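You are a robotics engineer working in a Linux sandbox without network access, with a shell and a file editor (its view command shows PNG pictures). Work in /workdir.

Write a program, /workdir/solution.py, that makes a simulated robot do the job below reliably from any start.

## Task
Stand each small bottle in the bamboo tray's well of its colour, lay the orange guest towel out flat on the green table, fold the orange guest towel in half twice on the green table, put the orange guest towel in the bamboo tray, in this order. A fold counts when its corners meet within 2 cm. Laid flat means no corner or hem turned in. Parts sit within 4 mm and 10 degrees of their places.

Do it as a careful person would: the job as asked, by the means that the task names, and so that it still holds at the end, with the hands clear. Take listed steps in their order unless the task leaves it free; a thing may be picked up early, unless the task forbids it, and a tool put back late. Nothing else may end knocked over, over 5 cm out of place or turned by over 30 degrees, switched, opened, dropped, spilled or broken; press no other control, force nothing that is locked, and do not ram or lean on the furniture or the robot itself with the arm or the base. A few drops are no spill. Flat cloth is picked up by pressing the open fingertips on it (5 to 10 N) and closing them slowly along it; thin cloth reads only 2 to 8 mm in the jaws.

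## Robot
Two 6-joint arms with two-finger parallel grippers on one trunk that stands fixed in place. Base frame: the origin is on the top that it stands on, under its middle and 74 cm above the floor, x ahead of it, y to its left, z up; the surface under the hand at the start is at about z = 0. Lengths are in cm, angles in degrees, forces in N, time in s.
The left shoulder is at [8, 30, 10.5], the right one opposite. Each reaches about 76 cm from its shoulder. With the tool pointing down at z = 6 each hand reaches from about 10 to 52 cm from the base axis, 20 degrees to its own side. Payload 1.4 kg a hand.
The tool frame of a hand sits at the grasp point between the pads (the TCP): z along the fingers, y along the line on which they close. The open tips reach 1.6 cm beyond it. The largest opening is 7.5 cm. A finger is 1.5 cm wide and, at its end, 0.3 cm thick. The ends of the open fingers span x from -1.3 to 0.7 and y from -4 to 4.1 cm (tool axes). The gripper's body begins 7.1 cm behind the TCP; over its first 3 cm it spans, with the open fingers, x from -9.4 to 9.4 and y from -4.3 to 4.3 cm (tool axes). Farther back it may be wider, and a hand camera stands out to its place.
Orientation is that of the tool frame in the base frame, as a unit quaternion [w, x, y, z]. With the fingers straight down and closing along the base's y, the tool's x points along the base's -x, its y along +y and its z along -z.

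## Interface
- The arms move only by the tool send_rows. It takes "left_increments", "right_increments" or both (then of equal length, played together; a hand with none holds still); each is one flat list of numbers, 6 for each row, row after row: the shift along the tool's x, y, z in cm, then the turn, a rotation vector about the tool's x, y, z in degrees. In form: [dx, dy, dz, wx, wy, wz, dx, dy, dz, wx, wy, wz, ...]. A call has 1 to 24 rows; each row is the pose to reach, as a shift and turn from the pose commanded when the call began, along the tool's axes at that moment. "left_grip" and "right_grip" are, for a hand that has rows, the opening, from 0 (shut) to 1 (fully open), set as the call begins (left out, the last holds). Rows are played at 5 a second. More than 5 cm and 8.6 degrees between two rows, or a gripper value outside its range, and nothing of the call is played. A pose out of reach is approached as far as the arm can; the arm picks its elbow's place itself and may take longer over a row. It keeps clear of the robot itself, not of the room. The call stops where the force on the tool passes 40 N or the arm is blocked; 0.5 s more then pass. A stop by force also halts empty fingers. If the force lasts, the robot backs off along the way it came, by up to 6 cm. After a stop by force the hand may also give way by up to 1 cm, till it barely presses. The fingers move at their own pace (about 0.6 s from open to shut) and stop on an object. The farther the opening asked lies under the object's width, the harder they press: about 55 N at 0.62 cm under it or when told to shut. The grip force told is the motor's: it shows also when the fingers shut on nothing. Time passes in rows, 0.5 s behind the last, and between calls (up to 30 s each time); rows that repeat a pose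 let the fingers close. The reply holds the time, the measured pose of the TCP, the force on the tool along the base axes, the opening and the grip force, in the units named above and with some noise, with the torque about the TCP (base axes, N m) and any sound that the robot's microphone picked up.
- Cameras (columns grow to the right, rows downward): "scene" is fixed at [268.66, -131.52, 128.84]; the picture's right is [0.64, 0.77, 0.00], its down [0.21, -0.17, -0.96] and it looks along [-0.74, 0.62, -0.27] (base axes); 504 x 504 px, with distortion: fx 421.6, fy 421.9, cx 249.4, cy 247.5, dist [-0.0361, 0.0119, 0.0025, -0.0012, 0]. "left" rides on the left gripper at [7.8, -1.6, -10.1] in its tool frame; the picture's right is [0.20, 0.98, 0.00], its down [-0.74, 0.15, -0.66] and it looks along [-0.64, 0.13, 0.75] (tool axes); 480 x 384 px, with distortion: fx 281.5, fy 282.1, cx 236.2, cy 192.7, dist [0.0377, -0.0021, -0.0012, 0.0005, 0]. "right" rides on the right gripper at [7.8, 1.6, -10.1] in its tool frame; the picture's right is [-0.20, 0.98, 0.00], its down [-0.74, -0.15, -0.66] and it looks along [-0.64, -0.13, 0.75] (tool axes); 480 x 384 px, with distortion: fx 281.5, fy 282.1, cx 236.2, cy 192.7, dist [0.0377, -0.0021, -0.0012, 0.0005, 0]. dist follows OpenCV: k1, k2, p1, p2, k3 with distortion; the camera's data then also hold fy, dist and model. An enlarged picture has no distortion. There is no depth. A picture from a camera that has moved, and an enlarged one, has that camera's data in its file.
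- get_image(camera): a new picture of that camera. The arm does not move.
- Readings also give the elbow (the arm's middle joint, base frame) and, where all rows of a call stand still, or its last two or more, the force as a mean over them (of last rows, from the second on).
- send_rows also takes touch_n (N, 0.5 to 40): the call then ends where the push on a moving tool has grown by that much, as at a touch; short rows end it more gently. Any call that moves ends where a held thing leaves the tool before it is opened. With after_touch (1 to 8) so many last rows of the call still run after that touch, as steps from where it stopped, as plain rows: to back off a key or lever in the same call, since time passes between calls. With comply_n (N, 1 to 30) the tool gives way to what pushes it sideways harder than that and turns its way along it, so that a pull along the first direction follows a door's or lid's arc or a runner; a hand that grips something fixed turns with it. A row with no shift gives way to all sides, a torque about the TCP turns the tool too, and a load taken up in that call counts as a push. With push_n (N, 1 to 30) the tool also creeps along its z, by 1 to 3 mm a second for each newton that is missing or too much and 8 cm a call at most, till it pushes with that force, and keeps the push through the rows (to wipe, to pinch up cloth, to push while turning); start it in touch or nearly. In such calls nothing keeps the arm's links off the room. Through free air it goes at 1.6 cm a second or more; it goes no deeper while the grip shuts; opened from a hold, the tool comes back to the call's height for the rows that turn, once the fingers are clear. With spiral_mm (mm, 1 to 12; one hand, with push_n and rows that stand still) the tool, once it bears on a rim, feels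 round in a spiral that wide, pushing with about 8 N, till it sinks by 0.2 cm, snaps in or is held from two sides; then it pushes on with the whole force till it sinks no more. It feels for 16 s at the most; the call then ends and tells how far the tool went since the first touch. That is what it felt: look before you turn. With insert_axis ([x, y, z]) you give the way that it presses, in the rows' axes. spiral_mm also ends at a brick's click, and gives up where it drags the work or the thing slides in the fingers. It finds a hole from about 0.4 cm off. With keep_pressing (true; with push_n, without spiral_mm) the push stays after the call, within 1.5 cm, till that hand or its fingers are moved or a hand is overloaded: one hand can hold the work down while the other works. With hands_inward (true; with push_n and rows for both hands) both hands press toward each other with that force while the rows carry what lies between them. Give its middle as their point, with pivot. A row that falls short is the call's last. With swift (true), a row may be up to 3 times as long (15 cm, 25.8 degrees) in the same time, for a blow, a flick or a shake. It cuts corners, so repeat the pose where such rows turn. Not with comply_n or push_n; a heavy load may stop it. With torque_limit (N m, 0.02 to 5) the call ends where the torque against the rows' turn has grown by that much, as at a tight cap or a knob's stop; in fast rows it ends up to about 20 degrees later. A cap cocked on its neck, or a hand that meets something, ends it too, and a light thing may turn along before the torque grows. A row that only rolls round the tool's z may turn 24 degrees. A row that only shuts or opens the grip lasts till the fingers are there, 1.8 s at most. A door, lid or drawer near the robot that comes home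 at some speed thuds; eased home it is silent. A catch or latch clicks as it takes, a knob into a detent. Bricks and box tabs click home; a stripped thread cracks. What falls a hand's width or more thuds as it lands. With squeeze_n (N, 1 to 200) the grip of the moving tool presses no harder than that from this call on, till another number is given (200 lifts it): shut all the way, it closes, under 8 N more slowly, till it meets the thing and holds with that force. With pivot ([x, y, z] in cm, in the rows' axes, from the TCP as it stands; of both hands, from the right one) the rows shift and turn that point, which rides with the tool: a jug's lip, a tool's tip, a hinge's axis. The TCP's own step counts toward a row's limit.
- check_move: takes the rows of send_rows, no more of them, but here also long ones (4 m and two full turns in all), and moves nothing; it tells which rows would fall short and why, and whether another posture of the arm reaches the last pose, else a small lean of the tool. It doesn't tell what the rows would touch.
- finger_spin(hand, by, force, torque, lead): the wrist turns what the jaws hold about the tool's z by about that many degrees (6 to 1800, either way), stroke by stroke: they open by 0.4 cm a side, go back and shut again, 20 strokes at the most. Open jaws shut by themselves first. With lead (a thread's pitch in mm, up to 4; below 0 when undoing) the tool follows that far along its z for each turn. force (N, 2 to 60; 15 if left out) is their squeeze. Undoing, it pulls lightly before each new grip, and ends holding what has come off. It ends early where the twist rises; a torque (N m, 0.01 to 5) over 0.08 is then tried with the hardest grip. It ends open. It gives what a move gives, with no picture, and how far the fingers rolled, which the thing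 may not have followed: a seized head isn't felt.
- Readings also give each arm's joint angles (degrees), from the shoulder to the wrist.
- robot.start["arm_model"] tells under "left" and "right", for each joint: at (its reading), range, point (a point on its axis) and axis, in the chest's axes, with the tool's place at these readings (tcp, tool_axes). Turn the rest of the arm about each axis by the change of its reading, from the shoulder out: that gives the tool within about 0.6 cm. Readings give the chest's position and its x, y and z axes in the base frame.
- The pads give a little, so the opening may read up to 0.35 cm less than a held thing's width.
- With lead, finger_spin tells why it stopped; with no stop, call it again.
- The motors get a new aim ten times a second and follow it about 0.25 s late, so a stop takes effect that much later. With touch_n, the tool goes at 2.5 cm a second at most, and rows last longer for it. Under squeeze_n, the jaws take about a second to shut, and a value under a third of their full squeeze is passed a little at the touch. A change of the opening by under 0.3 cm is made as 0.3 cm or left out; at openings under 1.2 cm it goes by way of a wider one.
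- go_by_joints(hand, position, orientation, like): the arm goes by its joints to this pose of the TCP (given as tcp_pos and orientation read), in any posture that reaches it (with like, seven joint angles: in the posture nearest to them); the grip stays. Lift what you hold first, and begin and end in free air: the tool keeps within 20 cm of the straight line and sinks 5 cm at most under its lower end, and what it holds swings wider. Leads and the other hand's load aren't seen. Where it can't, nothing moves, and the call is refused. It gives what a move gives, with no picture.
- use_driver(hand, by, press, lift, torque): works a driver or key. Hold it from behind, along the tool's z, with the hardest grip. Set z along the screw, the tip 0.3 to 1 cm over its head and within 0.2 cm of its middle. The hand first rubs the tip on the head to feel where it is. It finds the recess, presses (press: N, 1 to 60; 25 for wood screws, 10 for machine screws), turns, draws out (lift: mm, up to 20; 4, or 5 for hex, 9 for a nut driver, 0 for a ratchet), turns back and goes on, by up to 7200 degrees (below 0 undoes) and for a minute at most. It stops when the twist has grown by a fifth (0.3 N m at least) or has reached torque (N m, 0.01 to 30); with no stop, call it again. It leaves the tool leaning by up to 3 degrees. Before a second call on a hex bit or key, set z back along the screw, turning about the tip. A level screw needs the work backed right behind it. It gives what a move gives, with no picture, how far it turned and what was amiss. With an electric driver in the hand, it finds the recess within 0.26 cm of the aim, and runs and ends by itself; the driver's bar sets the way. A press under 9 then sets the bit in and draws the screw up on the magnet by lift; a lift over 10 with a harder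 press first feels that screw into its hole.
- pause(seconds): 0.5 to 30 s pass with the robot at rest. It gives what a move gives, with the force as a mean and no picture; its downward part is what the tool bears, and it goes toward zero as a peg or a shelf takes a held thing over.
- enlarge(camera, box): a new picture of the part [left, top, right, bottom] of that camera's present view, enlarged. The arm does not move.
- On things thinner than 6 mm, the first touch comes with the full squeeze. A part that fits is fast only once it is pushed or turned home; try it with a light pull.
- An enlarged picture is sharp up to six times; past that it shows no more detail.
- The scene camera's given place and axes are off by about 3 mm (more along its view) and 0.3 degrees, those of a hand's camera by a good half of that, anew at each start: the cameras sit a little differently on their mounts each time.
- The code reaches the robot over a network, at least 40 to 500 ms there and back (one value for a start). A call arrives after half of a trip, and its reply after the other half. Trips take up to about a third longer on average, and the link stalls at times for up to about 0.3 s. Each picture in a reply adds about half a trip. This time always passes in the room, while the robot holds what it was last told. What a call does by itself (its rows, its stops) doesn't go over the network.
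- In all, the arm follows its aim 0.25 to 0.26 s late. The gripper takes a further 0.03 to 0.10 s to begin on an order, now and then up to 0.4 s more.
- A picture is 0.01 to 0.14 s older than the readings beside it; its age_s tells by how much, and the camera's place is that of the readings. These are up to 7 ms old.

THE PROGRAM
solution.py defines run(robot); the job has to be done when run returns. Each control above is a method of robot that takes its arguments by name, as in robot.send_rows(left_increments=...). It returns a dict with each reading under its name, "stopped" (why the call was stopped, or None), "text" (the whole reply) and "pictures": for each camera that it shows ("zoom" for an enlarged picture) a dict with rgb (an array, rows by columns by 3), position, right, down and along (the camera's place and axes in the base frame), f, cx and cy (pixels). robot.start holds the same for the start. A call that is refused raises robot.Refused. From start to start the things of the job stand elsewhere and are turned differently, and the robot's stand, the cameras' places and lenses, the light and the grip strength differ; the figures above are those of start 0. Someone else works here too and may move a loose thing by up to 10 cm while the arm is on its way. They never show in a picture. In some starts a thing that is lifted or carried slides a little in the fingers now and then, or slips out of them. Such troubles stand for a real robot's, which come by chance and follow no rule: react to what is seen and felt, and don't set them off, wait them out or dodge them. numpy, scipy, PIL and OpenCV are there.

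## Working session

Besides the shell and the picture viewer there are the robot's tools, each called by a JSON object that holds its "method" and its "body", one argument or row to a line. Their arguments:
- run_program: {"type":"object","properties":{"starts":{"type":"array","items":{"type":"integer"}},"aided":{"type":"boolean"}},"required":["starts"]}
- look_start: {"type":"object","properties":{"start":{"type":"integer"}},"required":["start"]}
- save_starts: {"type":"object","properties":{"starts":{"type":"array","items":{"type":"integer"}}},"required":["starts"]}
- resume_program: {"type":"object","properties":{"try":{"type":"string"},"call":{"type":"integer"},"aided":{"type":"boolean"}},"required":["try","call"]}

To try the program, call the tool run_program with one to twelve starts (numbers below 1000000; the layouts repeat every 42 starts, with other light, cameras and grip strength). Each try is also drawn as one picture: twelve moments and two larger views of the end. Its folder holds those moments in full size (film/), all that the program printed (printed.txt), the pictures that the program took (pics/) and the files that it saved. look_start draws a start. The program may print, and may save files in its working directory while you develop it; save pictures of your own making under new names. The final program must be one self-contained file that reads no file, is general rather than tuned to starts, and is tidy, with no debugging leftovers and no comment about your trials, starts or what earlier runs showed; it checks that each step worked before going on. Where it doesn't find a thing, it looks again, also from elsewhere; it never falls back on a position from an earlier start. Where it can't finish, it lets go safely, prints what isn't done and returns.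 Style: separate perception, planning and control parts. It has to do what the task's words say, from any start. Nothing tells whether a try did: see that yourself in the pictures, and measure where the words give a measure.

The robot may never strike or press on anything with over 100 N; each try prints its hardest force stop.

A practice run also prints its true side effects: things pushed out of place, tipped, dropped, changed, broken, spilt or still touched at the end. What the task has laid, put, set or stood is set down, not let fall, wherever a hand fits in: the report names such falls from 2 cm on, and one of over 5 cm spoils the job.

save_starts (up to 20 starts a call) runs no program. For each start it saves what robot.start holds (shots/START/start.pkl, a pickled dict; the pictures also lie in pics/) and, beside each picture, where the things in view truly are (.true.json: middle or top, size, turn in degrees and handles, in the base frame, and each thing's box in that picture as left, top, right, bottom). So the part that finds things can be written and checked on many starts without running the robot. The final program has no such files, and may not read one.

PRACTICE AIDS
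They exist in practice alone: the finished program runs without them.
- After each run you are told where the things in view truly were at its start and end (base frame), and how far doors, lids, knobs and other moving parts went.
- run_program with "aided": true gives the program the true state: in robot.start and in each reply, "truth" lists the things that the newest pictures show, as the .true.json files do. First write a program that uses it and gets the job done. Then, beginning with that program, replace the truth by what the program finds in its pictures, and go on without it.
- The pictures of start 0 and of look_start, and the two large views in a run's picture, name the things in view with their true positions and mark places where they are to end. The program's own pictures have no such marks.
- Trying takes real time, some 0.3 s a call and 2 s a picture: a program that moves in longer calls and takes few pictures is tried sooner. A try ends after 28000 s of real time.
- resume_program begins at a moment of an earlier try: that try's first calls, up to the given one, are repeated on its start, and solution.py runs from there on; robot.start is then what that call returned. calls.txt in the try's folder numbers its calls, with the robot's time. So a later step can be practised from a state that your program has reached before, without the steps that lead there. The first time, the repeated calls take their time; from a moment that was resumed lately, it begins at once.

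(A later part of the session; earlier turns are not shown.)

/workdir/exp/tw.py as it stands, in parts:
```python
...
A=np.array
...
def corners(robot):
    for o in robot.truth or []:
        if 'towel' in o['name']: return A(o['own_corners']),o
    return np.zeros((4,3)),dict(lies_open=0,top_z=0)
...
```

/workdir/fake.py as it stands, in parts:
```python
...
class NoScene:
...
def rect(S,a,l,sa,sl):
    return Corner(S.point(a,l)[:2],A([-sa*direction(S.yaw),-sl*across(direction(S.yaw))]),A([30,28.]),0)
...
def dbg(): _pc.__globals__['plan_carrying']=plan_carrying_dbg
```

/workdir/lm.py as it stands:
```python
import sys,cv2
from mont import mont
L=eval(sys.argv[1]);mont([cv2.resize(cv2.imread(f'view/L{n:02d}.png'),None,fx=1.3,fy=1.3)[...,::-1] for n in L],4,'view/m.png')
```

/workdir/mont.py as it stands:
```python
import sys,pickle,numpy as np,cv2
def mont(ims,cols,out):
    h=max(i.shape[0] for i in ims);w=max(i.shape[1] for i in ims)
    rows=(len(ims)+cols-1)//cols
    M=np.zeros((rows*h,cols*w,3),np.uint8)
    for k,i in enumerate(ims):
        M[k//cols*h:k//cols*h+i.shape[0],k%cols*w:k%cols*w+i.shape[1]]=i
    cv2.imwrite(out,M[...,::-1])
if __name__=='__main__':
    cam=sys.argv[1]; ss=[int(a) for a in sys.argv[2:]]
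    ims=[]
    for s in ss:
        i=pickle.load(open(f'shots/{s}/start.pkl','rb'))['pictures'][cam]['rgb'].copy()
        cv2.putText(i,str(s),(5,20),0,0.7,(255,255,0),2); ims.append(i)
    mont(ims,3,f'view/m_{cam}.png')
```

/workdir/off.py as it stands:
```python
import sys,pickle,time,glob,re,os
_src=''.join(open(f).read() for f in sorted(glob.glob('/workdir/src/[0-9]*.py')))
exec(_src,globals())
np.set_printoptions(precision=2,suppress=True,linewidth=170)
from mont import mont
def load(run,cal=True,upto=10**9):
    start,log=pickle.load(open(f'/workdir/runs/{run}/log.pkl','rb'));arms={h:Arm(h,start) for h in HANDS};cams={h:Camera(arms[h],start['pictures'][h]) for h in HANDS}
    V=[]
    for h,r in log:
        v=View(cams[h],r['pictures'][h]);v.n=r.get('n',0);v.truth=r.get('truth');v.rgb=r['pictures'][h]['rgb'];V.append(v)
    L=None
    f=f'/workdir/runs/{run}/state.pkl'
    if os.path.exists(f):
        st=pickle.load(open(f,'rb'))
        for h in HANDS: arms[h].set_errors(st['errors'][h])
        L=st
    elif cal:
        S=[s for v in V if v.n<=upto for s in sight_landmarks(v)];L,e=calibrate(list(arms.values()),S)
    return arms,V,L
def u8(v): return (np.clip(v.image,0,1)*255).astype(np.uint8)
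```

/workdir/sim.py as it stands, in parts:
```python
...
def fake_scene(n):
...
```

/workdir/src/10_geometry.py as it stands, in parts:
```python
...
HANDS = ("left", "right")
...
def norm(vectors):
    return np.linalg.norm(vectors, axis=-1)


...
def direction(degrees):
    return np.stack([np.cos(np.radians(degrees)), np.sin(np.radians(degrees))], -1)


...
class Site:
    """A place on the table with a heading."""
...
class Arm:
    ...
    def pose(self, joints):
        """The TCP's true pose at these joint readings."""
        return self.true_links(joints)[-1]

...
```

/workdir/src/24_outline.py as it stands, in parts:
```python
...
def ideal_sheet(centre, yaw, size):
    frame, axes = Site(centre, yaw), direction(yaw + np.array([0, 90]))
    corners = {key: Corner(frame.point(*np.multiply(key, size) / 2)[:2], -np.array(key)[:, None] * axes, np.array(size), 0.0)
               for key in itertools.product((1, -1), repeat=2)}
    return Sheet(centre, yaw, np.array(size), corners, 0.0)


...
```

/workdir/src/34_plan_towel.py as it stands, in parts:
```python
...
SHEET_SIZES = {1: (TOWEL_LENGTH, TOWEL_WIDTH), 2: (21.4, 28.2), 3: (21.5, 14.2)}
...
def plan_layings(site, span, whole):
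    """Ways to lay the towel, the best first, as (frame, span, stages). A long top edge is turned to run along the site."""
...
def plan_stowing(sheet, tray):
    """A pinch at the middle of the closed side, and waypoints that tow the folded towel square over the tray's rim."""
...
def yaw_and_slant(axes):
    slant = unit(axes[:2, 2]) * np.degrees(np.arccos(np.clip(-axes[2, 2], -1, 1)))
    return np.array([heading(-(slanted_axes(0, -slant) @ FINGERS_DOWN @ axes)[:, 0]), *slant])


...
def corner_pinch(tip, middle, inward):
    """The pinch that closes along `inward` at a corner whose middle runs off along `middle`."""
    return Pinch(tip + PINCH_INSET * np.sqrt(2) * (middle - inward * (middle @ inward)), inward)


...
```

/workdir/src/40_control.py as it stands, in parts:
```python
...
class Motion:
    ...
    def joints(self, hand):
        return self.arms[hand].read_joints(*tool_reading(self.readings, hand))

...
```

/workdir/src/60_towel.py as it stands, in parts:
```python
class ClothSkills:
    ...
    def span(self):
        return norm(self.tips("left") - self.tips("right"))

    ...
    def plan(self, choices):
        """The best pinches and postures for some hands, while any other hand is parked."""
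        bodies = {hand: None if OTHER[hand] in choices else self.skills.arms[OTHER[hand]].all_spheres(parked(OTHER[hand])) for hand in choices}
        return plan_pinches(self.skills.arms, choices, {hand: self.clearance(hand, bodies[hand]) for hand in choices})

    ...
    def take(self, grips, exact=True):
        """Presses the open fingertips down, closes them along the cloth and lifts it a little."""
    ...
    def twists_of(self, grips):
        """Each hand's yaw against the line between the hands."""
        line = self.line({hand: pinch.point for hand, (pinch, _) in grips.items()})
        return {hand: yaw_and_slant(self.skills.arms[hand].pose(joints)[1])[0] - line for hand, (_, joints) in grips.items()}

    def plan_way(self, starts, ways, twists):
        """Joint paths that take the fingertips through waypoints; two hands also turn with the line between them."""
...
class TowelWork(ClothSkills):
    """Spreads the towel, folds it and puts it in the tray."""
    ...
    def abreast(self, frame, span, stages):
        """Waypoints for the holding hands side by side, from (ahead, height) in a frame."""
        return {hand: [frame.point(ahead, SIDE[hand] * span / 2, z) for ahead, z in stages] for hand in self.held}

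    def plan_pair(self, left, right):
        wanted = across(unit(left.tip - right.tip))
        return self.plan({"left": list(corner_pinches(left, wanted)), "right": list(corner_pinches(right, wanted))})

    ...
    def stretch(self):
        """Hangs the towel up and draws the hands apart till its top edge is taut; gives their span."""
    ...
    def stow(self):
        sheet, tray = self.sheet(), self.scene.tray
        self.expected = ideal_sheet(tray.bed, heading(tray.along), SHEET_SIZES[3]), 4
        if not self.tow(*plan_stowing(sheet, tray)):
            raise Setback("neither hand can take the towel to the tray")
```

View /workdir/view/m.png

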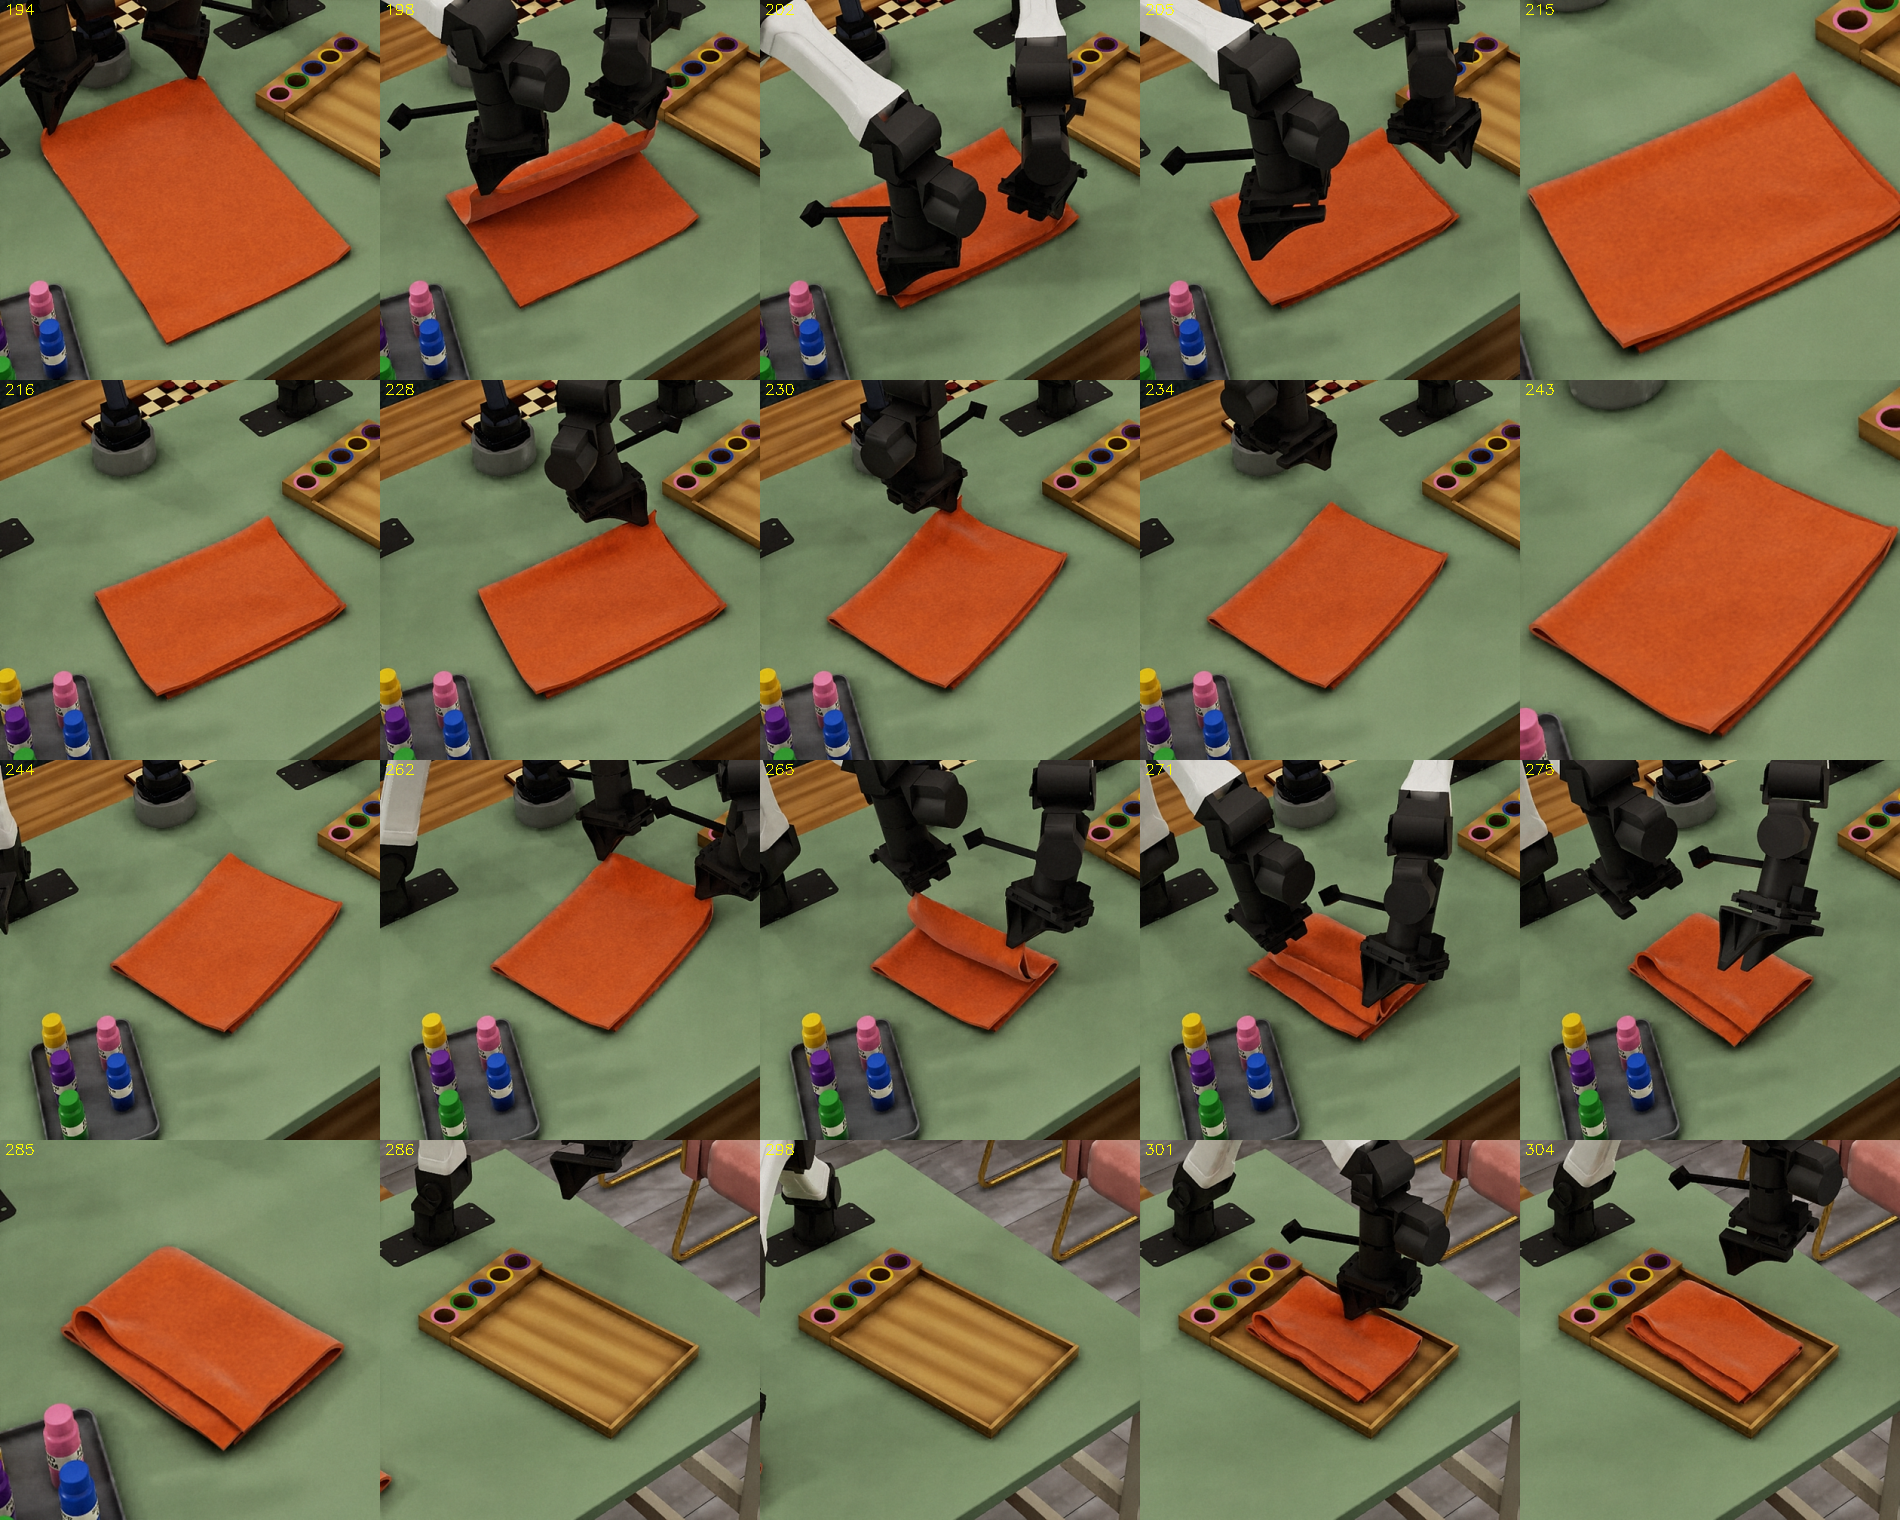

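```bash
cd /workdir
cat > t41.py <<'E'
from sim import *
k,sc=fake_scene(1);W=TowelWork(k,NoScene())
hand='left'
for yaw in (-10,10,25):
  print('yaw',yaw,'y',*(f'{y:3d}' for y in range(4,34,3)))
  for x in (6,9,12,15,18):
    row=f'x{x:3d}    '
    for y in range(4,34,3):
        best=(np.inf,0)
        c=W.plan({hand:[(corner_pinch(A([x,y],float),direction(yaw-45),direction(yaw-tw)),0) for tw in eval(sys.argv[1])]})[1]
        row+=' %3.0f'%c if c<999 else '   -'
    print(row)
E
export OMP_NUM_THREADS=1; python3 t41.py '(30,)' > view/a.txt & python3 t41.py '(0,15,30,45,60,75,90)' > view/b.txt; wait; paste view/a.txt view/b.txt
```

```text
yaw -10 y   4   7  10  13  16  19  22  25  28  31	yaw -10 y   4   7  10  13  16  19  22  25  28  31
x  6       -   9   6   4   -   -   -   -   -   -	x  6      40   9   3   3  40   -   -   -   -   -
x  9       8   6   5   3  23   -   -   -   -   -	x  9       8   4   3   3   3   -   -   -   -   -
x 12       5   5   3   3   3   -   -   -   -   -	x 12       1   1   1   1   2   2  12  45   -   -
x 15       3   3   3   3   3  10  12  11  27  32	x 15       1   1   2   2   2   2   2   4  16  32
x 18       3   3   3   3   4   4   6   5   5   3	x 18       2   2   2   2   2   1   1   2   3   3
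yaw 10 y   4   7  10  13  16  19  22  25  28  31	yaw 10 y   4   7  10  13  16  19  22  25  28  31
x  6       -  37  22   -   -   -   -   -   -   -	x  6      18   8   5   4  11   -   -   -   -   -
x  9       8   5   4  10  23   -   -   -   -   -	x  9       7   4   0   0   5   -   -   -   -   -
x 12       2   2   2   2   3  45   -   -   -   -	x 12       0   0   0   1   3   4  23  36   -   -
x 15       2   2   2   2   2   2  35  54  54  33	x 15       1   1   1   1   2   2   2   4   6  17
x 18       2   2   2   3   3   3   4   7   7   5	x 18       1   1   1   1   1   2   2   1   3   3
yaw 25 y   4   7  10  13  16  19  22  25  28  31	yaw 25 y   4   7  10  13  16  19  22  25  28  31
x  6       -  36  23  36  43   -   -   -   -   -	x  6       9   7   4   1   4   -   -   -   -   -
x  9      25   3   1   3  38   -   -   -   -   -	x  9       6   3   0   1   5   -   -   -   -   -
x 12       1   1   1   1   5   -   -   -   -   -	x 12       0   0   0   0   3  16  34  34   -   -
x 15       1   1   1   2   2   6  36  41  44  50	x 15       0   0   0   0   2   3   4   4   5  17
x 18       1   2   2   2   2   2   3   5   7   8	x 18       0   0   0   1   1   2   2   2   3   3
```

```bash
cd /workdir && cat src/20_perception.py | sed -n 1,125p; grep -h "site\|S0" runs/045_start39/printed.txt | cut -c1-200
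```

```text
# ======================================================================================
# Perception: pictures, bottles, wells and the calibration from them
# ======================================================================================

LOG_CHANNELS = np.array([[1 / 3, -0.5, 1.0], [1 / 3, 1.0, 0.0], [1 / 3, -0.5, -1.0]], np.float32)
TABLE_SHADE = np.array([-0.5, 0.185, 0.075])
COLOURS = {"yellow": (33, 68, 0.56), "green": (92, 150, 0.46), "blue": (200, 245, 0.38),
           "purple": (255, 305, 0.36), "pink": (310, 360, 0.18)}
SHADES = {**COLOURS, "table": (66, 150, 0.12, 0.4, 0.3), "towel": (4, 31, 0.45), "bamboo": (31, 52, 0.3),
          "label": (-1, 70, -1, 0.25, 0.55), "ground": (60, 170, 0.1, 0.7, 0.12)}
PICTURE_SIZE = np.array([480, 384])


def to_hsv(image):
    return cv2.cvtColor(image, cv2.COLOR_RGB2HSV).transpose(2, 0, 1)


def shade_mask(hsv, hue_low, hue_high, least_saturation, most_saturation=1.1, least_value=0.15):
    hue, saturation, value = hsv
    return ((hue > hue_low) & (hue < hue_high) & (saturation > least_saturation)
            & (saturation < most_saturation) & (value > least_value))


class Camera:
    """A hand's camera; it keeps the white balance that it finds from the table's colour."""

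    def __init__(self, arm, picture):
        self.arm = arm
        self.lens = np.array([[picture["f"], 0, picture["cx"]], [0, picture["fy"], picture["cy"]], [0, 0, 1.0]])
        self.distortion = np.array(picture["dist"], float)
        self.table = TABLE_SHADE

    def balanced(self, rgb):
        """The picture with its brightness, warmth and strength of colour set by the table's."""
        logs = np.log((rgb.astype(np.float32) + 3) / 258) @ LOG_CHANNELS
        light, green, warm = np.moveaxis(cv2.blur(logs, (5, 5)), -1, 0)
        table = (light > -1.2) & (green > 0.075) & (green < 0.33) & (np.abs(warm - TABLE_SHADE[2]) < 0.27)
        if table.mean() > 0.04:
            self.table = np.median(logs[table], axis=0)
        strength = np.clip(TABLE_SHADE[1] / self.table[1], 0.75, 1.8)
        logs = (logs - self.table) * [1, strength, strength] + TABLE_SHADE
        return np.exp(logs @ np.linalg.inv(LOG_CHANNELS)).astype(np.float32)

    def project(self, pose, points):
        local = (np.asarray(points, float) - pose[0]) @ pose[1]
        x, y = np.moveaxis(local[..., :2] / np.maximum(local[..., 2:], 1e-3), -1, 0)
        k1, k2, p1, p2, k3 = self.distortion
        square = np.minimum(x * x + y * y, 2.0)
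        radial = 1 + square * (k1 + square * (k2 + square * k3))
        bent = np.stack([x * radial + 2 * p1 * x * y + p2 * (square + 2 * x * x),
                         y * radial + 2 * p2 * x * y + p1 * (square + 2 * y * y)], -1)
        bent[(local[..., 2] < 1) | (square >= 2.0)] = 9.0
        return bent * np.diag(self.lens)[:2] + self.lens[:2, 2]


class View:
    """One picture; its pose follows the arm's calibration as that improves. `lit` leaves out the black fingers."""

    def __init__(self, camera, picture):
        self.camera = camera
        self.joints = camera.arm.picture_joints(picture)
        self.image = camera.balanced(picture["rgb"])
        self.hsv = to_hsv(cv2.GaussianBlur(self.image, (0, 0), 0.7))
        self.lit = 1 - cv2.dilate(opened(self.hsv[2] < np.where(self.hsv[1] < 0.35, 0.46, 0.3), 4).astype(np.float32), round_kernel(3))

    @property
    def pose(self):
        return self.camera.arm.camera(self.joints)

    def mask(self, shade):
        mask = shade_mask(self.hsv, *SHADES[shade])
        if shade in ("yellow", "bamboo"):
            mask &= (self.hsv[0] + 45 * self.hsv[1] > 74) == (shade == "yellow")
        return mask * (self.lit if shade in ("towel", "ground", "bamboo") else np.float32(1))

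    def project(self, points):
        return self.camera.project(self.pose, points)

    def on_plane(self, pixels, z):
        place, axes = self.pose
        flat = cv2.undistortPoints(np.array(pixels, float).reshape(-1, 1, 2), self.camera.lens, self.camera.distortion)
        rays = np.column_stack([flat[:, 0], np.ones(len(flat))]) @ axes.T
        points = place + rays * (z - place[2]) / np.minimum(rays[:, 2:], -1e-3)
        return points.reshape(np.shape(pixels)[:-1] + (3,))

    def sample(self, layer, points):
        """The layer's values where these points appear; zero outside the picture."""
        pixels = self.project(points).astype(np.float32)
        rows = pixels.reshape(len(pixels), -1, 2)
        return cv2.remap(layer, rows[..., 0], rows[..., 1], cv2.INTER_LINEAR).reshape(pixels.shape[:-1] + layer.shape[2:])

    def patches(self, shade, z, least_pixels=12):
        """Where the patches of a shade lie on a level plane, within the arms' reach."""
        joined = cv2.dilate(self.mask(shade).astype(np.uint8), np.ones((5, 5), np.uint8))
        count, labels, _, centres = cv2.connectedComponentsWithStats(joined)
        sizes = np.bincount(labels.ravel(), self.mask(shade).ravel(), count)
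        places = [self.on_plane(centres[i], z) for i in np.argsort(-sizes)[:4] if sizes[i] >= least_pixels]
        return [place for place in places if 0 < place[0] < 70 and abs(place[1]) < 75]


def plane_grid(centre, reach, step, z):
    ticks = np.arange(-reach, reach + step / 2, step)
    return at_height(np.stack(np.meshgrid(centre[0] + ticks, centre[1] + ticks, indexing="ij"), -1), z)


def disc_kernel(inner, outer, step):
    ticks = np.arange(-round(outer / step), round(outer / step) + 1) * step
    radii = np.hypot(*np.meshgrid(ticks, ticks))
    kernel = ((radii >= inner) & (radii <= outer)).astype(np.float32)
    return kernel / kernel.sum()


def fit_circle(view, centre, radius, usable=None, rays=48):
    """Moves a level circle onto the edge near it; gives its centre and the share of it that fits."""
    spokes = at_height(direction(np.arange(rays) * 360 / rays), 0)
    model = np.column_stack([spokes[:, :2], np.ones(rays)])
    growth, index = 0.0, np.arange(rays)
    for reach in (0.3, 0.24, 0.22):
        ticks = np.linspace(-reach, reach, 25)
        profile = view.sample(view.image, centre + spokes[:, None] * (radius + growth + ticks)[:, None])
        slope = norm(ndimage.gaussian_filter1d(profile, 1.5, axis=1, order=1))
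        peak = slope[:, 1:-1].argmax(axis=1) + 1
        before, top, after = (slope[index, peak + k] for k in (-1, 0, 1))
        between = np.clip(0.5 * (before - after) / np.minimum(before - 2 * top + after, -1e-9), -1, 1)
site [30.5 13.5] 24
  c2+1 c3+6 w 0.46 0.28 span 30.7 n89 t155 S0>0 0.72 sz [39.4 21.1] rag 3.9
 n128 t233 S0>0 0.98 sz [42.3 26.9] rag 1.4
 n181 t339 S0>0 1.0 sz [42.8 26.8] rag 5.2
  c2+2 c1+2 w 0.34 0.32 span 22.6 n227 t431 S0>0 0.97 sz [40.7 26.8] rag 1.4
  c2+2 c1+2 w 0.28 0.35 span 25.2 n267 t533 S0>0 0.67 sz [28.5 26.9] rag 2.4
 n312 t627 S0>0 1.0 sz [43.  27.5] rag 6.8
  c3+2 c0+1 w 0.36 0.28 span 25.3 n361 t722 S0>1 1.0 sz [43.2 27.1] rag 1.2
```

```bash
cd /workdir && cat > t42.py <<'E'
from sim import *
class FW(TowelWork):
    def tension(s): return 0 if s.span()<25.5 else 10
for n,c,yaw in eval(sys.argv[1]):
    k,sc=fake_scene(n);W=FW(k,sc);S=W.site=Site(A(c,float),yaw);row=f'{n} {c} {yaw}'
    G,cost=W.plan_pair(rect(S,5,11,1,1),rect(S,5,-11,1,-1));W.take(G);span=W.stretch()
    for frame,sp,stages in plan_layings(S,span,True):
        try: P=W.plan_way({h:k.joints(h) for h in HANDS},W.abreast(frame,sp,stages),W.twists);row+=' ok%d'%max(norm(yaw_and_slant(k.arms[h].pose(P[h][-1])[1])[1:]) for h in HANDS)
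        except Setback: row+=' no'
    sh=ideal_sheet(S.centre,yaw,SHEET_SIZES[1]);tip=sh.corners[-1,1].tip
    print(row,tip,[round(W.plan({'left':[(corner_pinch(tip,direction(yaw-45),direction(yaw-tw)),0)]})[1],0).item() if 1 else 0 for tw in range(0,91,15)] if 0 else ['%.0f'%W.plan({'left':[(corner_pinch(tip,direction(yaw-45),direction(yaw-tw)),0)]})[1] for tw in range(0,91,15)],flush=True)
E
export OMP_NUM_THREADS=1; python3 t42.py '[(29,(34.5,12),0),(29,(35.5,12),0),(29,(37,12),0),(29,(34,11),-6),(28,(29.5,-1.5),0)]' > view/a.txt & python3 t42.py '[(39,(33,13),10),(39,(35,13),10),(39,(31,13),21),(39,(36,13.5),3),(20,(35,-12),-12)]' > view/b.txt; wait; cat view/a.txt view/b.txt
```

```text
Traceback (most recent call last):
  File "/workdir/t42.py", line 6, in <module>
    G,cost=W.plan_pair(rect(S,5,11,1,1),rect(S,5,-11,1,-1));W.take(G);span=W.stretch()
                                                            ~~~~~~^^^
  File "<string>", line 1976, in take
  File "<string>", line 1967, in approach
  File "<string>", line 1946, in shift_seen
  File "<string>", line 1531, in snap
AttributeError: 'R' object has no attribute 'get_image'
Traceback (most recent call last):
  File "/workdir/t42.py", line 6, in <module>
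    G,cost=W.plan_pair(rect(S,5,11,1,1),rect(S,5,-11,1,-1));W.take(G);span=W.stretch()
                                                            ~~~~~~^^^
  File "<string>", line 1976, in take
  File "<string>", line 1967, in approach
  File "<string>", line 1946, in shift_seen
  File "<string>", line 1531, in snap
AttributeError: 'R' object has no attribute 'get_image'
```

```bash
cd /workdir && sed -i 's/    def tension(s).*/&\n    def shift_seen(s,hand,point,guess=np.zeros(2),reach=2): return guess/' t42.py; export OMP_NUM_THREADS=1; python3 t42.py '[(29,(34.5,12),0),(29,(35.5,12),0),(29,(37,12),0),(29,(34,11),-6),(28,(29.5,-1.5),0)]' > view/a.txt & python3 t42.py '[(39,(33,13),10),(39,(35,13),10),(39,(31,13),21),(39,(36,13.5),3),(20,(35,-12),-12)]' > view/b.txt; wait; cat view/a.txt view/b.txt; wc -l solution.py
```

```text
29 (34.5, 12) 0 ok10 ok10 ok5 ok5 ok4 ok3 [12.75 25.8 ] ['inf', 'inf', 'inf', 'inf', '48', '40', 'inf']
29 (35.5, 12) 0 ok6 ok6 ok5 ok4 ok3 ok3 [13.75 25.8 ] ['inf', 'inf', 'inf', '38', '16', '34', 'inf']
29 (37, 12) 0 ok5 ok5 ok4 ok4 ok3 ok2 [15.25 25.8 ] ['34', '47', '28', '7', '4', '19', 'inf']
29 (34, 11) -6 ok5 ok5 ok3 ok3 ok2 ok2 [13.81 27.  ] ['inf', 'inf', 'inf', '44', '38', 'inf', 'inf']
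28 (29.5, -1.5) 0 ok11 ok11 ok11 ok9 ok8 ok9 [ 7.75 12.3 ] ['9', '26', '3', '4', '4', '4', '4']
39 (33, 13) 10 no no no ok14 ok6 ok5 [ 9.18 22.81] ['inf', 'inf', 'inf', 'inf', 'inf', 'inf', 'inf']
39 (35, 13) 10 ok21 ok21 ok11 ok7 ok5 ok4 [11.18 22.81] ['inf', 'inf', 'inf', 'inf', 'inf', 'inf', 'inf']
39 (31, 13) 21 no no no no ok10 ok6 [ 5.75 18.09] ['inf', 'inf', 'inf', 'inf', 'inf', 'inf', 'inf']
39 (36, 13.5) 3 ok7 ok7 ok5 ok5 ok3 ok3 [13.56 26.14] ['inf', 'inf', 'inf', '55', '28', '36', 'inf']
20 (35, -12) -12 ok15 ok17 ok10 ok9 ok6 ok4 [16.59  6.02] ['3', '2', '3', '4', '4', '3', '2']
2451 solution.py
```

```bash
cd /workdir && cat > t43.py <<'E'
from sim import *
for n,c,yaw in [(16,(32,3),33),(32,(32,-25),6)]:
    k,sc=fake_scene(n);W=TowelWork(k,sc);S=ideal_sheet(A(c,float),yaw,SHEET_SIZES[3]);pinch,way=plan_stowing(S,sc.tray);print(way.round().tolist())
    for h in HANDS:
        g,cost=W.plan({h:[(pinch,0)]});print(h,cost)
        if g:
            dbg()
            try: W.plan_way({h:g[h][1]},{h:way},W.twists_of(g))
            except Setback as e: print(e)
E
sed -i 's/^def dbg(): .*/def dbg(): _pc.__globals__["plan_carrying"]=plan_carrying_dbg/' fake.py; python3 t43.py
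```

```text
[[30.0, 6.0, 4.0, 0.0], [28.0, 9.0, 5.0, -2.0], [27.0, 13.0, 5.0, -5.0], [27.0, 16.0, 6.0, -8.0], [26.0, 20.0, 6.0, -12.0], [26.0, 23.0, 6.0, -17.0], [27.0, 27.0, 6.0, -23.0], [28.0, 30.0, 6.0, -30.0], [30.0, 33.0, 6.0, -38.0], [32.0, 36.0, 6.0, -47.0], [35.0, 45.0, 6.0, -47.0], [35.0, 46.0, 3.0, -47.0]]
left 3.402704234020625
[1.] [[-34, 5, 126, 34, -6, 68]] [1.7]
[4.] [[-37, 13, 105, 56, -2, 68]] [2.9]
[5.] [[-35, 10, 108, 60, -1, 63]] [2.9]
[5.] [[-31, 6, 112, 61, 0, 57]] [2.9]
[6.] [[-27, 1, 116, 62, 0, 49]] [2.9]
[6.] [[-21, -2, 119, 63, 0, 39]] [2.9]
[6.] [[-14, -4, 120, 63, 0, 28]] [2.9]
[6.] [[-6, -4, 120, 63, 0, 16]] [2.9]
[6.] [[1, -1, 118, 63, 0, 4]] [2.9]
[6.] [[6, 3, 113, 63, 0, -8]] [2.9]
[6.] [[10, 9, 106, 64, 0, -19]] [2.9]
[6.] [[17, 13, 101, 65, 0, -28]] [2.8]
[6.] [[23, 19, 93, 66, 1, -34]] [2.8]
[3.] [[25, 23, 96, 60, 0, -36]] [-0.]
there is no clear way for the hands with the towel
right 3.0552278388534653
[1.] [[63, 50, 56, 74, -18, -29]] [1.7]
[4.] [[56, 48, 50, 80, -3, -23]] [2.8]
[5.] [[58, 51, 43, 81, 0, -24]] [2.8]
[5.] [[61, 51, 42, 77, 0, -25]] [2.8]
[6.] [[64, 51, 42, 71, 1, -27]] [2.8]
[6.] [[66, 51, 42, 64, 1, -29]] [2.9]
[6.] [[67, 52, 42, 57, 1, -30]] [2.9]
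[6.] [[67, 54, 42, 48, 1, -32]] [3.]
[6.] [[67, 56, 42, 39, 1, -35]] [3.]
[6.] [[67, 59, 42, 28, 1, -37]] [2.5]
[6.] [[66, 62, 42, 16, 1, -39]] [2.2]
[6.] [[65, 70, 41, -9, 5, -40]] [1.2]
[6.] [[68, 92, 10, -12, -9, -64]] [1.]
[3.] [[69, 95, 3, -7, -12, -68]] [1.5]
there is no clear way for the hands with the towel
[[32.0, -21.0, 4.0, 0.0], [30.0, -18.0, 5.0, 4.0], [29.0, -15.0, 5.0, 6.0], [28.0, -13.0, 6.0, 7.0], [28.0, -10.0, 6.0, 7.0], [27.0, -7.0, 6.0, 6.0], [27.0, -4.0, 6.0, 3.0], [28.0, -1.0, 6.0, -1.0], [29.0, 2.0, 6.0, -6.0], [31.0, 5.0, 6.0, -13.0], [32.0, 14.0, 6.0, -13.0], [32.0, 15.0, 3.0, -13.0]]
left 5.398633438102314
[1.] [[-65, 51, 56, 57, -5, -108]] [1.7]
[4.] [[-67, 54, 42, 67, -1, -108]] [2.8]
[5.] [[-68, 53, 42, 74, 0, -106]] [2.8]
[6.] [[-68, 46, 52, 80, 0, -103]] [2.8]
[6.] [[-66, 31, 76, 72, 0, -105]] [2.8]
[6.] [[-63, 22, 89, 68, 0, -109]] [2.8]
[6.] [[-60, 18, 95, 66, 2, -111]] [2.8]
[6.] [[-57, 15, 99, 65, 4, -111]] [2.8]
[6.] [[-53, 12, 104, 64, 7, -111]] [2.8]
[6.] [[-49, 7, 111, 63, 9, -111]] [2.8]
[4.] [[-45, 4, 119, 57, 10, -111]] [1.6]
there is no clear way for the hands with the towel
right 1.1532668954234395
[1.] [[28, 18, 109, 58, -15, -23]] [1.7]
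[4.] [[20, 12, 107, 62, -5, -17]] [2.9]
[5.] [[25, 10, 107, 62, -2, -17]] [2.9]
[6.] [[35, 12, 104, 63, -1, -23]] [2.9]
[6.] [[43, 18, 95, 66, 0, -32]] [2.8]
[6.] [[47, 24, 86, 69, 0, -40]] [2.8]
[6.] [[49, 30, 77, 71, 0, -46]] [2.8]
[6.] [[50, 36, 67, 75, 0, -52]] [2.8]
[6.] [[51, 44, 54, 78, -1, -57]] [2.8]
[6.] [[55, 51, 42, 79, -2, -61]] [2.8]
[4.] [[57, 53, 42, 73, -6, -64]] [1.5]
there is no clear way for the hands with the towel
```

```bash
cd /workdir && cat src/55_bottles.py; cat exp/e5.py exp/e20.py
```

```text
class BottleWork:
    """Brings the bottles into their wells, handing them over on the table where need be."""

    def __init__(self, skills, scene):
        self.skills, self.scene = skills, scene
        self.hand = self.colour = self.held = self.origin = self.first_view = None

    def clearance(self, opening=BOTTLE_OPENING, floor=-0.8, **more):
        return self.skills.clearance(self.hand, floor, blocks=self.scene.blocks(self.colour), opening=opening, **more)

    def foot(self):
        place, axes = self.skills.pose(self.hand)
        return place + axes @ self.held.foot

    def grips_bottle(self):
        return 1.6 < self.skills.width(self.hand) < 3.3

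    def pick(self, hand, colour):
        """Takes a bottle by its body, after a last look from just above it."""
        self.hand, self.colour = hand, colour
        skills, arm, bottle = self.skills, self.skills.arms[hand], self.scene.bottles[colour]
        axes = arm.pose(plan_bottle_grip(arm, bottle, self.clearance()))[1]
        skills.travel(hand, arm.reach(at_height(bottle.point(GRIP_HEIGHT), HOVER), axes), BOTTLE_OPENING)
        if bottle.stands:
            cap = find_cap(skills.snap(hand), colour, bottle.cap[2], bottle.cap, 3.0)
            if cap is None or norm(cap - bottle.cap) > 1.5:
                raise Setback(f"the {colour} bottle is not where it was")
            bottle = self.scene.bottles[colour] = bottle_under(cap)
        grip = bottle.point(GRIP_HEIGHT)
        moved = skills.glide({hand: [(grip + 4.5 * UP, axes), (grip, axes)]}, SLOW)
        if not moved or skills.settle(hand, grip, axes, 0.15) > 0.7:
            raise Setback(f"something is in the way of the {colour} bottle")
        skills.set_jaws({hand: 0}, 4)
        if not self.grips_bottle():
            raise Setback(f"the jaws missed the {colour} bottle")
        self.held = bottle_in_hand(bottle, *skills.pose(hand))
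        self.origin = bottle.foot if bottle.stands else None
        self.first_view = skills.snap(hand)

    def move(self, path, pace):
        if not self.skills.follow({self.hand: path}, pace) or not self.grips_bottle():
            self.scene.bottles[self.colour] = Bottle(self.foot(), UP)
            raise Setback(f"the {self.colour} bottle did not get there")

    def move_foot(self, foot, axes):
        self.move(self.skills.line(self.hand, [(foot - axes @ self.held.foot, axes)]), SLOW)

    def check_hold(self):
        """Looks at the held bottle; if it has slid, the hold is corrected and the step given up."""
        view = self.skills.snap(self.hand)
        slide = measure_slide(self.first_view, view, self.held)
        if slide is None or abs(slide) > 0.22 or self.skills.width(self.hand) < 2.45:
            self.held = Bottle(self.held.point(-3.0 if slide is None else -slide), self.held.axis)
            raise Setback(f"the {self.colour} bottle has slid in the jaws")
        return view

    def swing_over(self, goal):
        """Turns a bottle that lay on the table, in the air, until it is just above its place."""
        skills, arm = self.skills, self.skills.arms[self.hand]
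        self.move_foot(self.foot() + 4 * UP, skills.pose(self.hand)[1])
        place, axes = arm.pose(goal)
        clearance = self.clearance(3.6, 0.0, load=bottle_spheres(self.held))
        self.move(plan_travel(skills.joints(self.hand), arm.reach(place + 2.5 * UP, axes), clearance, skills.random), 3.0)

    def carry(self, foot, check_before=None):
        """Carries the bottle to just above a point; gives the tool's axes for standing it there.

        Before it passes over the block `check_before`, its hold is checked.
        """
        skills, arm = self.skills, self.skills.arms[self.hand]
        goal = plan_standing(arm, self.held, foot, self.clearance(3.6))
        if (skills.pose(self.hand)[1] @ self.held.axis)[2] < 0.8:
            self.swing_over(goal)
            return arm.pose(goal)[1]
        blocks = self.scene.blocks(self.colour) + [self.scene.table.heap]
        path = plan_carry(arm, skills.joints(self.hand), goal, self.held, blocks, self.clearance(3.6))
        first = 0 if check_before is None else (check_before.side_distance(arm.pose(path)[0]) < 4).argmax()
        if first > 8:
            self.move(path[:first + 1], 3.0)
            self.check_hold()
            path = path[first:]
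        self.move(path, 3.0)
        return arm.pose(goal)[1]

    def let_go(self, opening):
        self.skills.set_jaws({self.hand: opening})
        self.held = None
        self.skills.rise(self.hand)

    def set_down(self, foot, check=True):
        axes = self.carry(foot)
        if check and not looks_bare(self.check_hold(), foot):
            raise Setback("something lies where the bottle was to stand")
        self.move_foot(foot + 0.8 * UP, axes)
        if axes[2, 2] < -0.9:
            self.skills.hold_still([self.hand], 8 if check else 16, push_n=4)
        else:
            self.move_foot(foot, axes)
        self.scene.bottles[self.colour] = Bottle(at_height(self.foot(), foot[2]), UP)
        self.let_go(BOTTLE_OPENING)

    def stand_up(self):
        """Stands up a bottle that lay, or at least lays it down the way that allows it."""
        skills, arm = self.skills, self.skills.arms[self.hand]
        spot = self.bare_spot([self.hand], self.foot())
        try:
            plan_standing(arm, self.held, spot, self.clearance(3.6))
        except Setback:
            place, axes = arm.pose(goal := plan_lying(arm, self.held, at_height(spot, 1.9), self.clearance()))
            self.swing_over(goal)
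            skills.glide({self.hand: [(place, axes)]}, SLOW)
            self.scene.bottles[self.colour] = Bottle(self.foot(), axes @ self.held.axis)
            self.let_go(BOTTLE_OPENING)
            raise Setback(f"the {self.colour} bottle had to be turned first") from None
        self.set_down(spot, check=False)

    def insert(self):
        """Stands the held bottle in its well, and checks by depth and by sight that it is in."""
        skills, scene, hand, colour = self.skills, self.scene, self.hand, self.colour
        well = scene.tray.wells[colour]
        axes = self.carry(well, scene.tray.block)
        self.move_foot(well + 2.4 * UP, axes)
        pairs = scene.sight_wells([self.check_hold()], 1.0)
        if not len(pairs):
            raise Setback("the wells are not where they were")
        was, seen = pairs[norm(pairs[:, 0] - well[:2]).argmin()]
        well = well + at_height(seen - was, 0)
        for width in (4, 8):
            skills.settle(hand, well + 0.6 * UP - axes @ self.held.foot, axes)
            skills.hold_still([hand], 12, push_n=6, spiral_mm=width)
            if self.foot()[2] < TRAY_TOP - 0.6:
                break
        else:
            raise Setback(f"the {colour} bottle does not go into its well")
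        skills.hold_still([hand], 4, push_n=4)
        self.let_go(3.8)
        cap = find_cap(skills.snap(hand), colour, TRAY_FLOOR + BOTTLE_HEIGHT, well, 2.5)
        scene.bottles[colour] = Bottle(well, UP) if cap is None else bottle_under(cap)
        if not scene.is_seated(colour):
            raise Setback(f"the {colour} bottle does not stand in its well")

    def bare_spot(self, hands, near):
        blocks = self.scene.blocks(self.colour) + [self.scene.table.heap]
        return plan_bare_spot([self.skills.arms[hand] for hand in hands], self.scene.table, blocks, near)

    def pick_with_either(self, colour):
        """Takes the bottle with the hand nearer to it, or else with the other one."""
        hand = nearest_hand(self.scene.bottles[colour].foot)
        self.hand, self.colour = hand, colour
        try:
            plan_bottle_grip(self.skills.arms[hand], self.scene.bottles[colour], self.clearance())
        except Setback:
            hand = OTHER[hand]
        self.pick(hand, colour)

    def bring(self, colour):
        skills, scene = self.skills, self.scene
        if scene.is_seated(colour):
            return
        well, bottle = scene.tray.wells[colour], scene.bottles[colour]
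        placer = nearest_hand(scene.tray.centre)
        if not bottle.stands:
            self.pick_with_either(colour)
            self.stand_up()
            skills.park(self.hand)
        if norm((scene.bottles[colour].foot - skills.arms[placer].base)[:2]) > EASY_REACH:
            self.pick_with_either(colour)
            self.set_down(self.bare_spot(HANDS, well))
            skills.park(self.hand)
        self.pick(placer, colour)
        self.insert()
        skills.park(placer)

    def free_hands(self):
        """Puts back a bottle that is still held and draws both arms back."""
        if self.held is not None and self.grips_bottle():
            self.skills.shift({self.hand: max(TRAY_TOP + 1 - self.foot()[2], 0.1) * UP})
            self.set_down(self.bare_spot(HANDS, self.foot()) if self.origin is None else self.origin, check=False)
        self.held = None
        for hand in sorted(HANDS, key=lambda hand: hand != self.hand):
            self.skills.set_jaws({hand: max(self.skills.width(hand), BOTTLE_OPENING)})
            self.skills.park(hand)

    def recover(self):
        self.free_hands()
        self.scene.review()

    def run(self):
        side = SIDE[nearest_hand(self.scene.tray.centre)]
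        for colour in sorted(COLOURS, key=lambda colour: -side * self.scene.tray.wells[colour][1]):
            persist(lambda: self.bring(colour), 7, self.recover)
@guarded
def run(robot):
    k=Skills(robot);sc=Scene(k)
    persist(sc.survey,3);print('surveyed',robot.n,k.readings['clock']);save_state(k,sc)
    BottleWork(k,sc).run();print('bottles done',robot.n,k.readings['clock']);save_state(k,sc)
TOWEL_MOVES=9
@guarded
def run(robot):
    k,sc,d,W=wboot(robot);trace_spread(robot,W,d)
    W.run();print('DONE')
```

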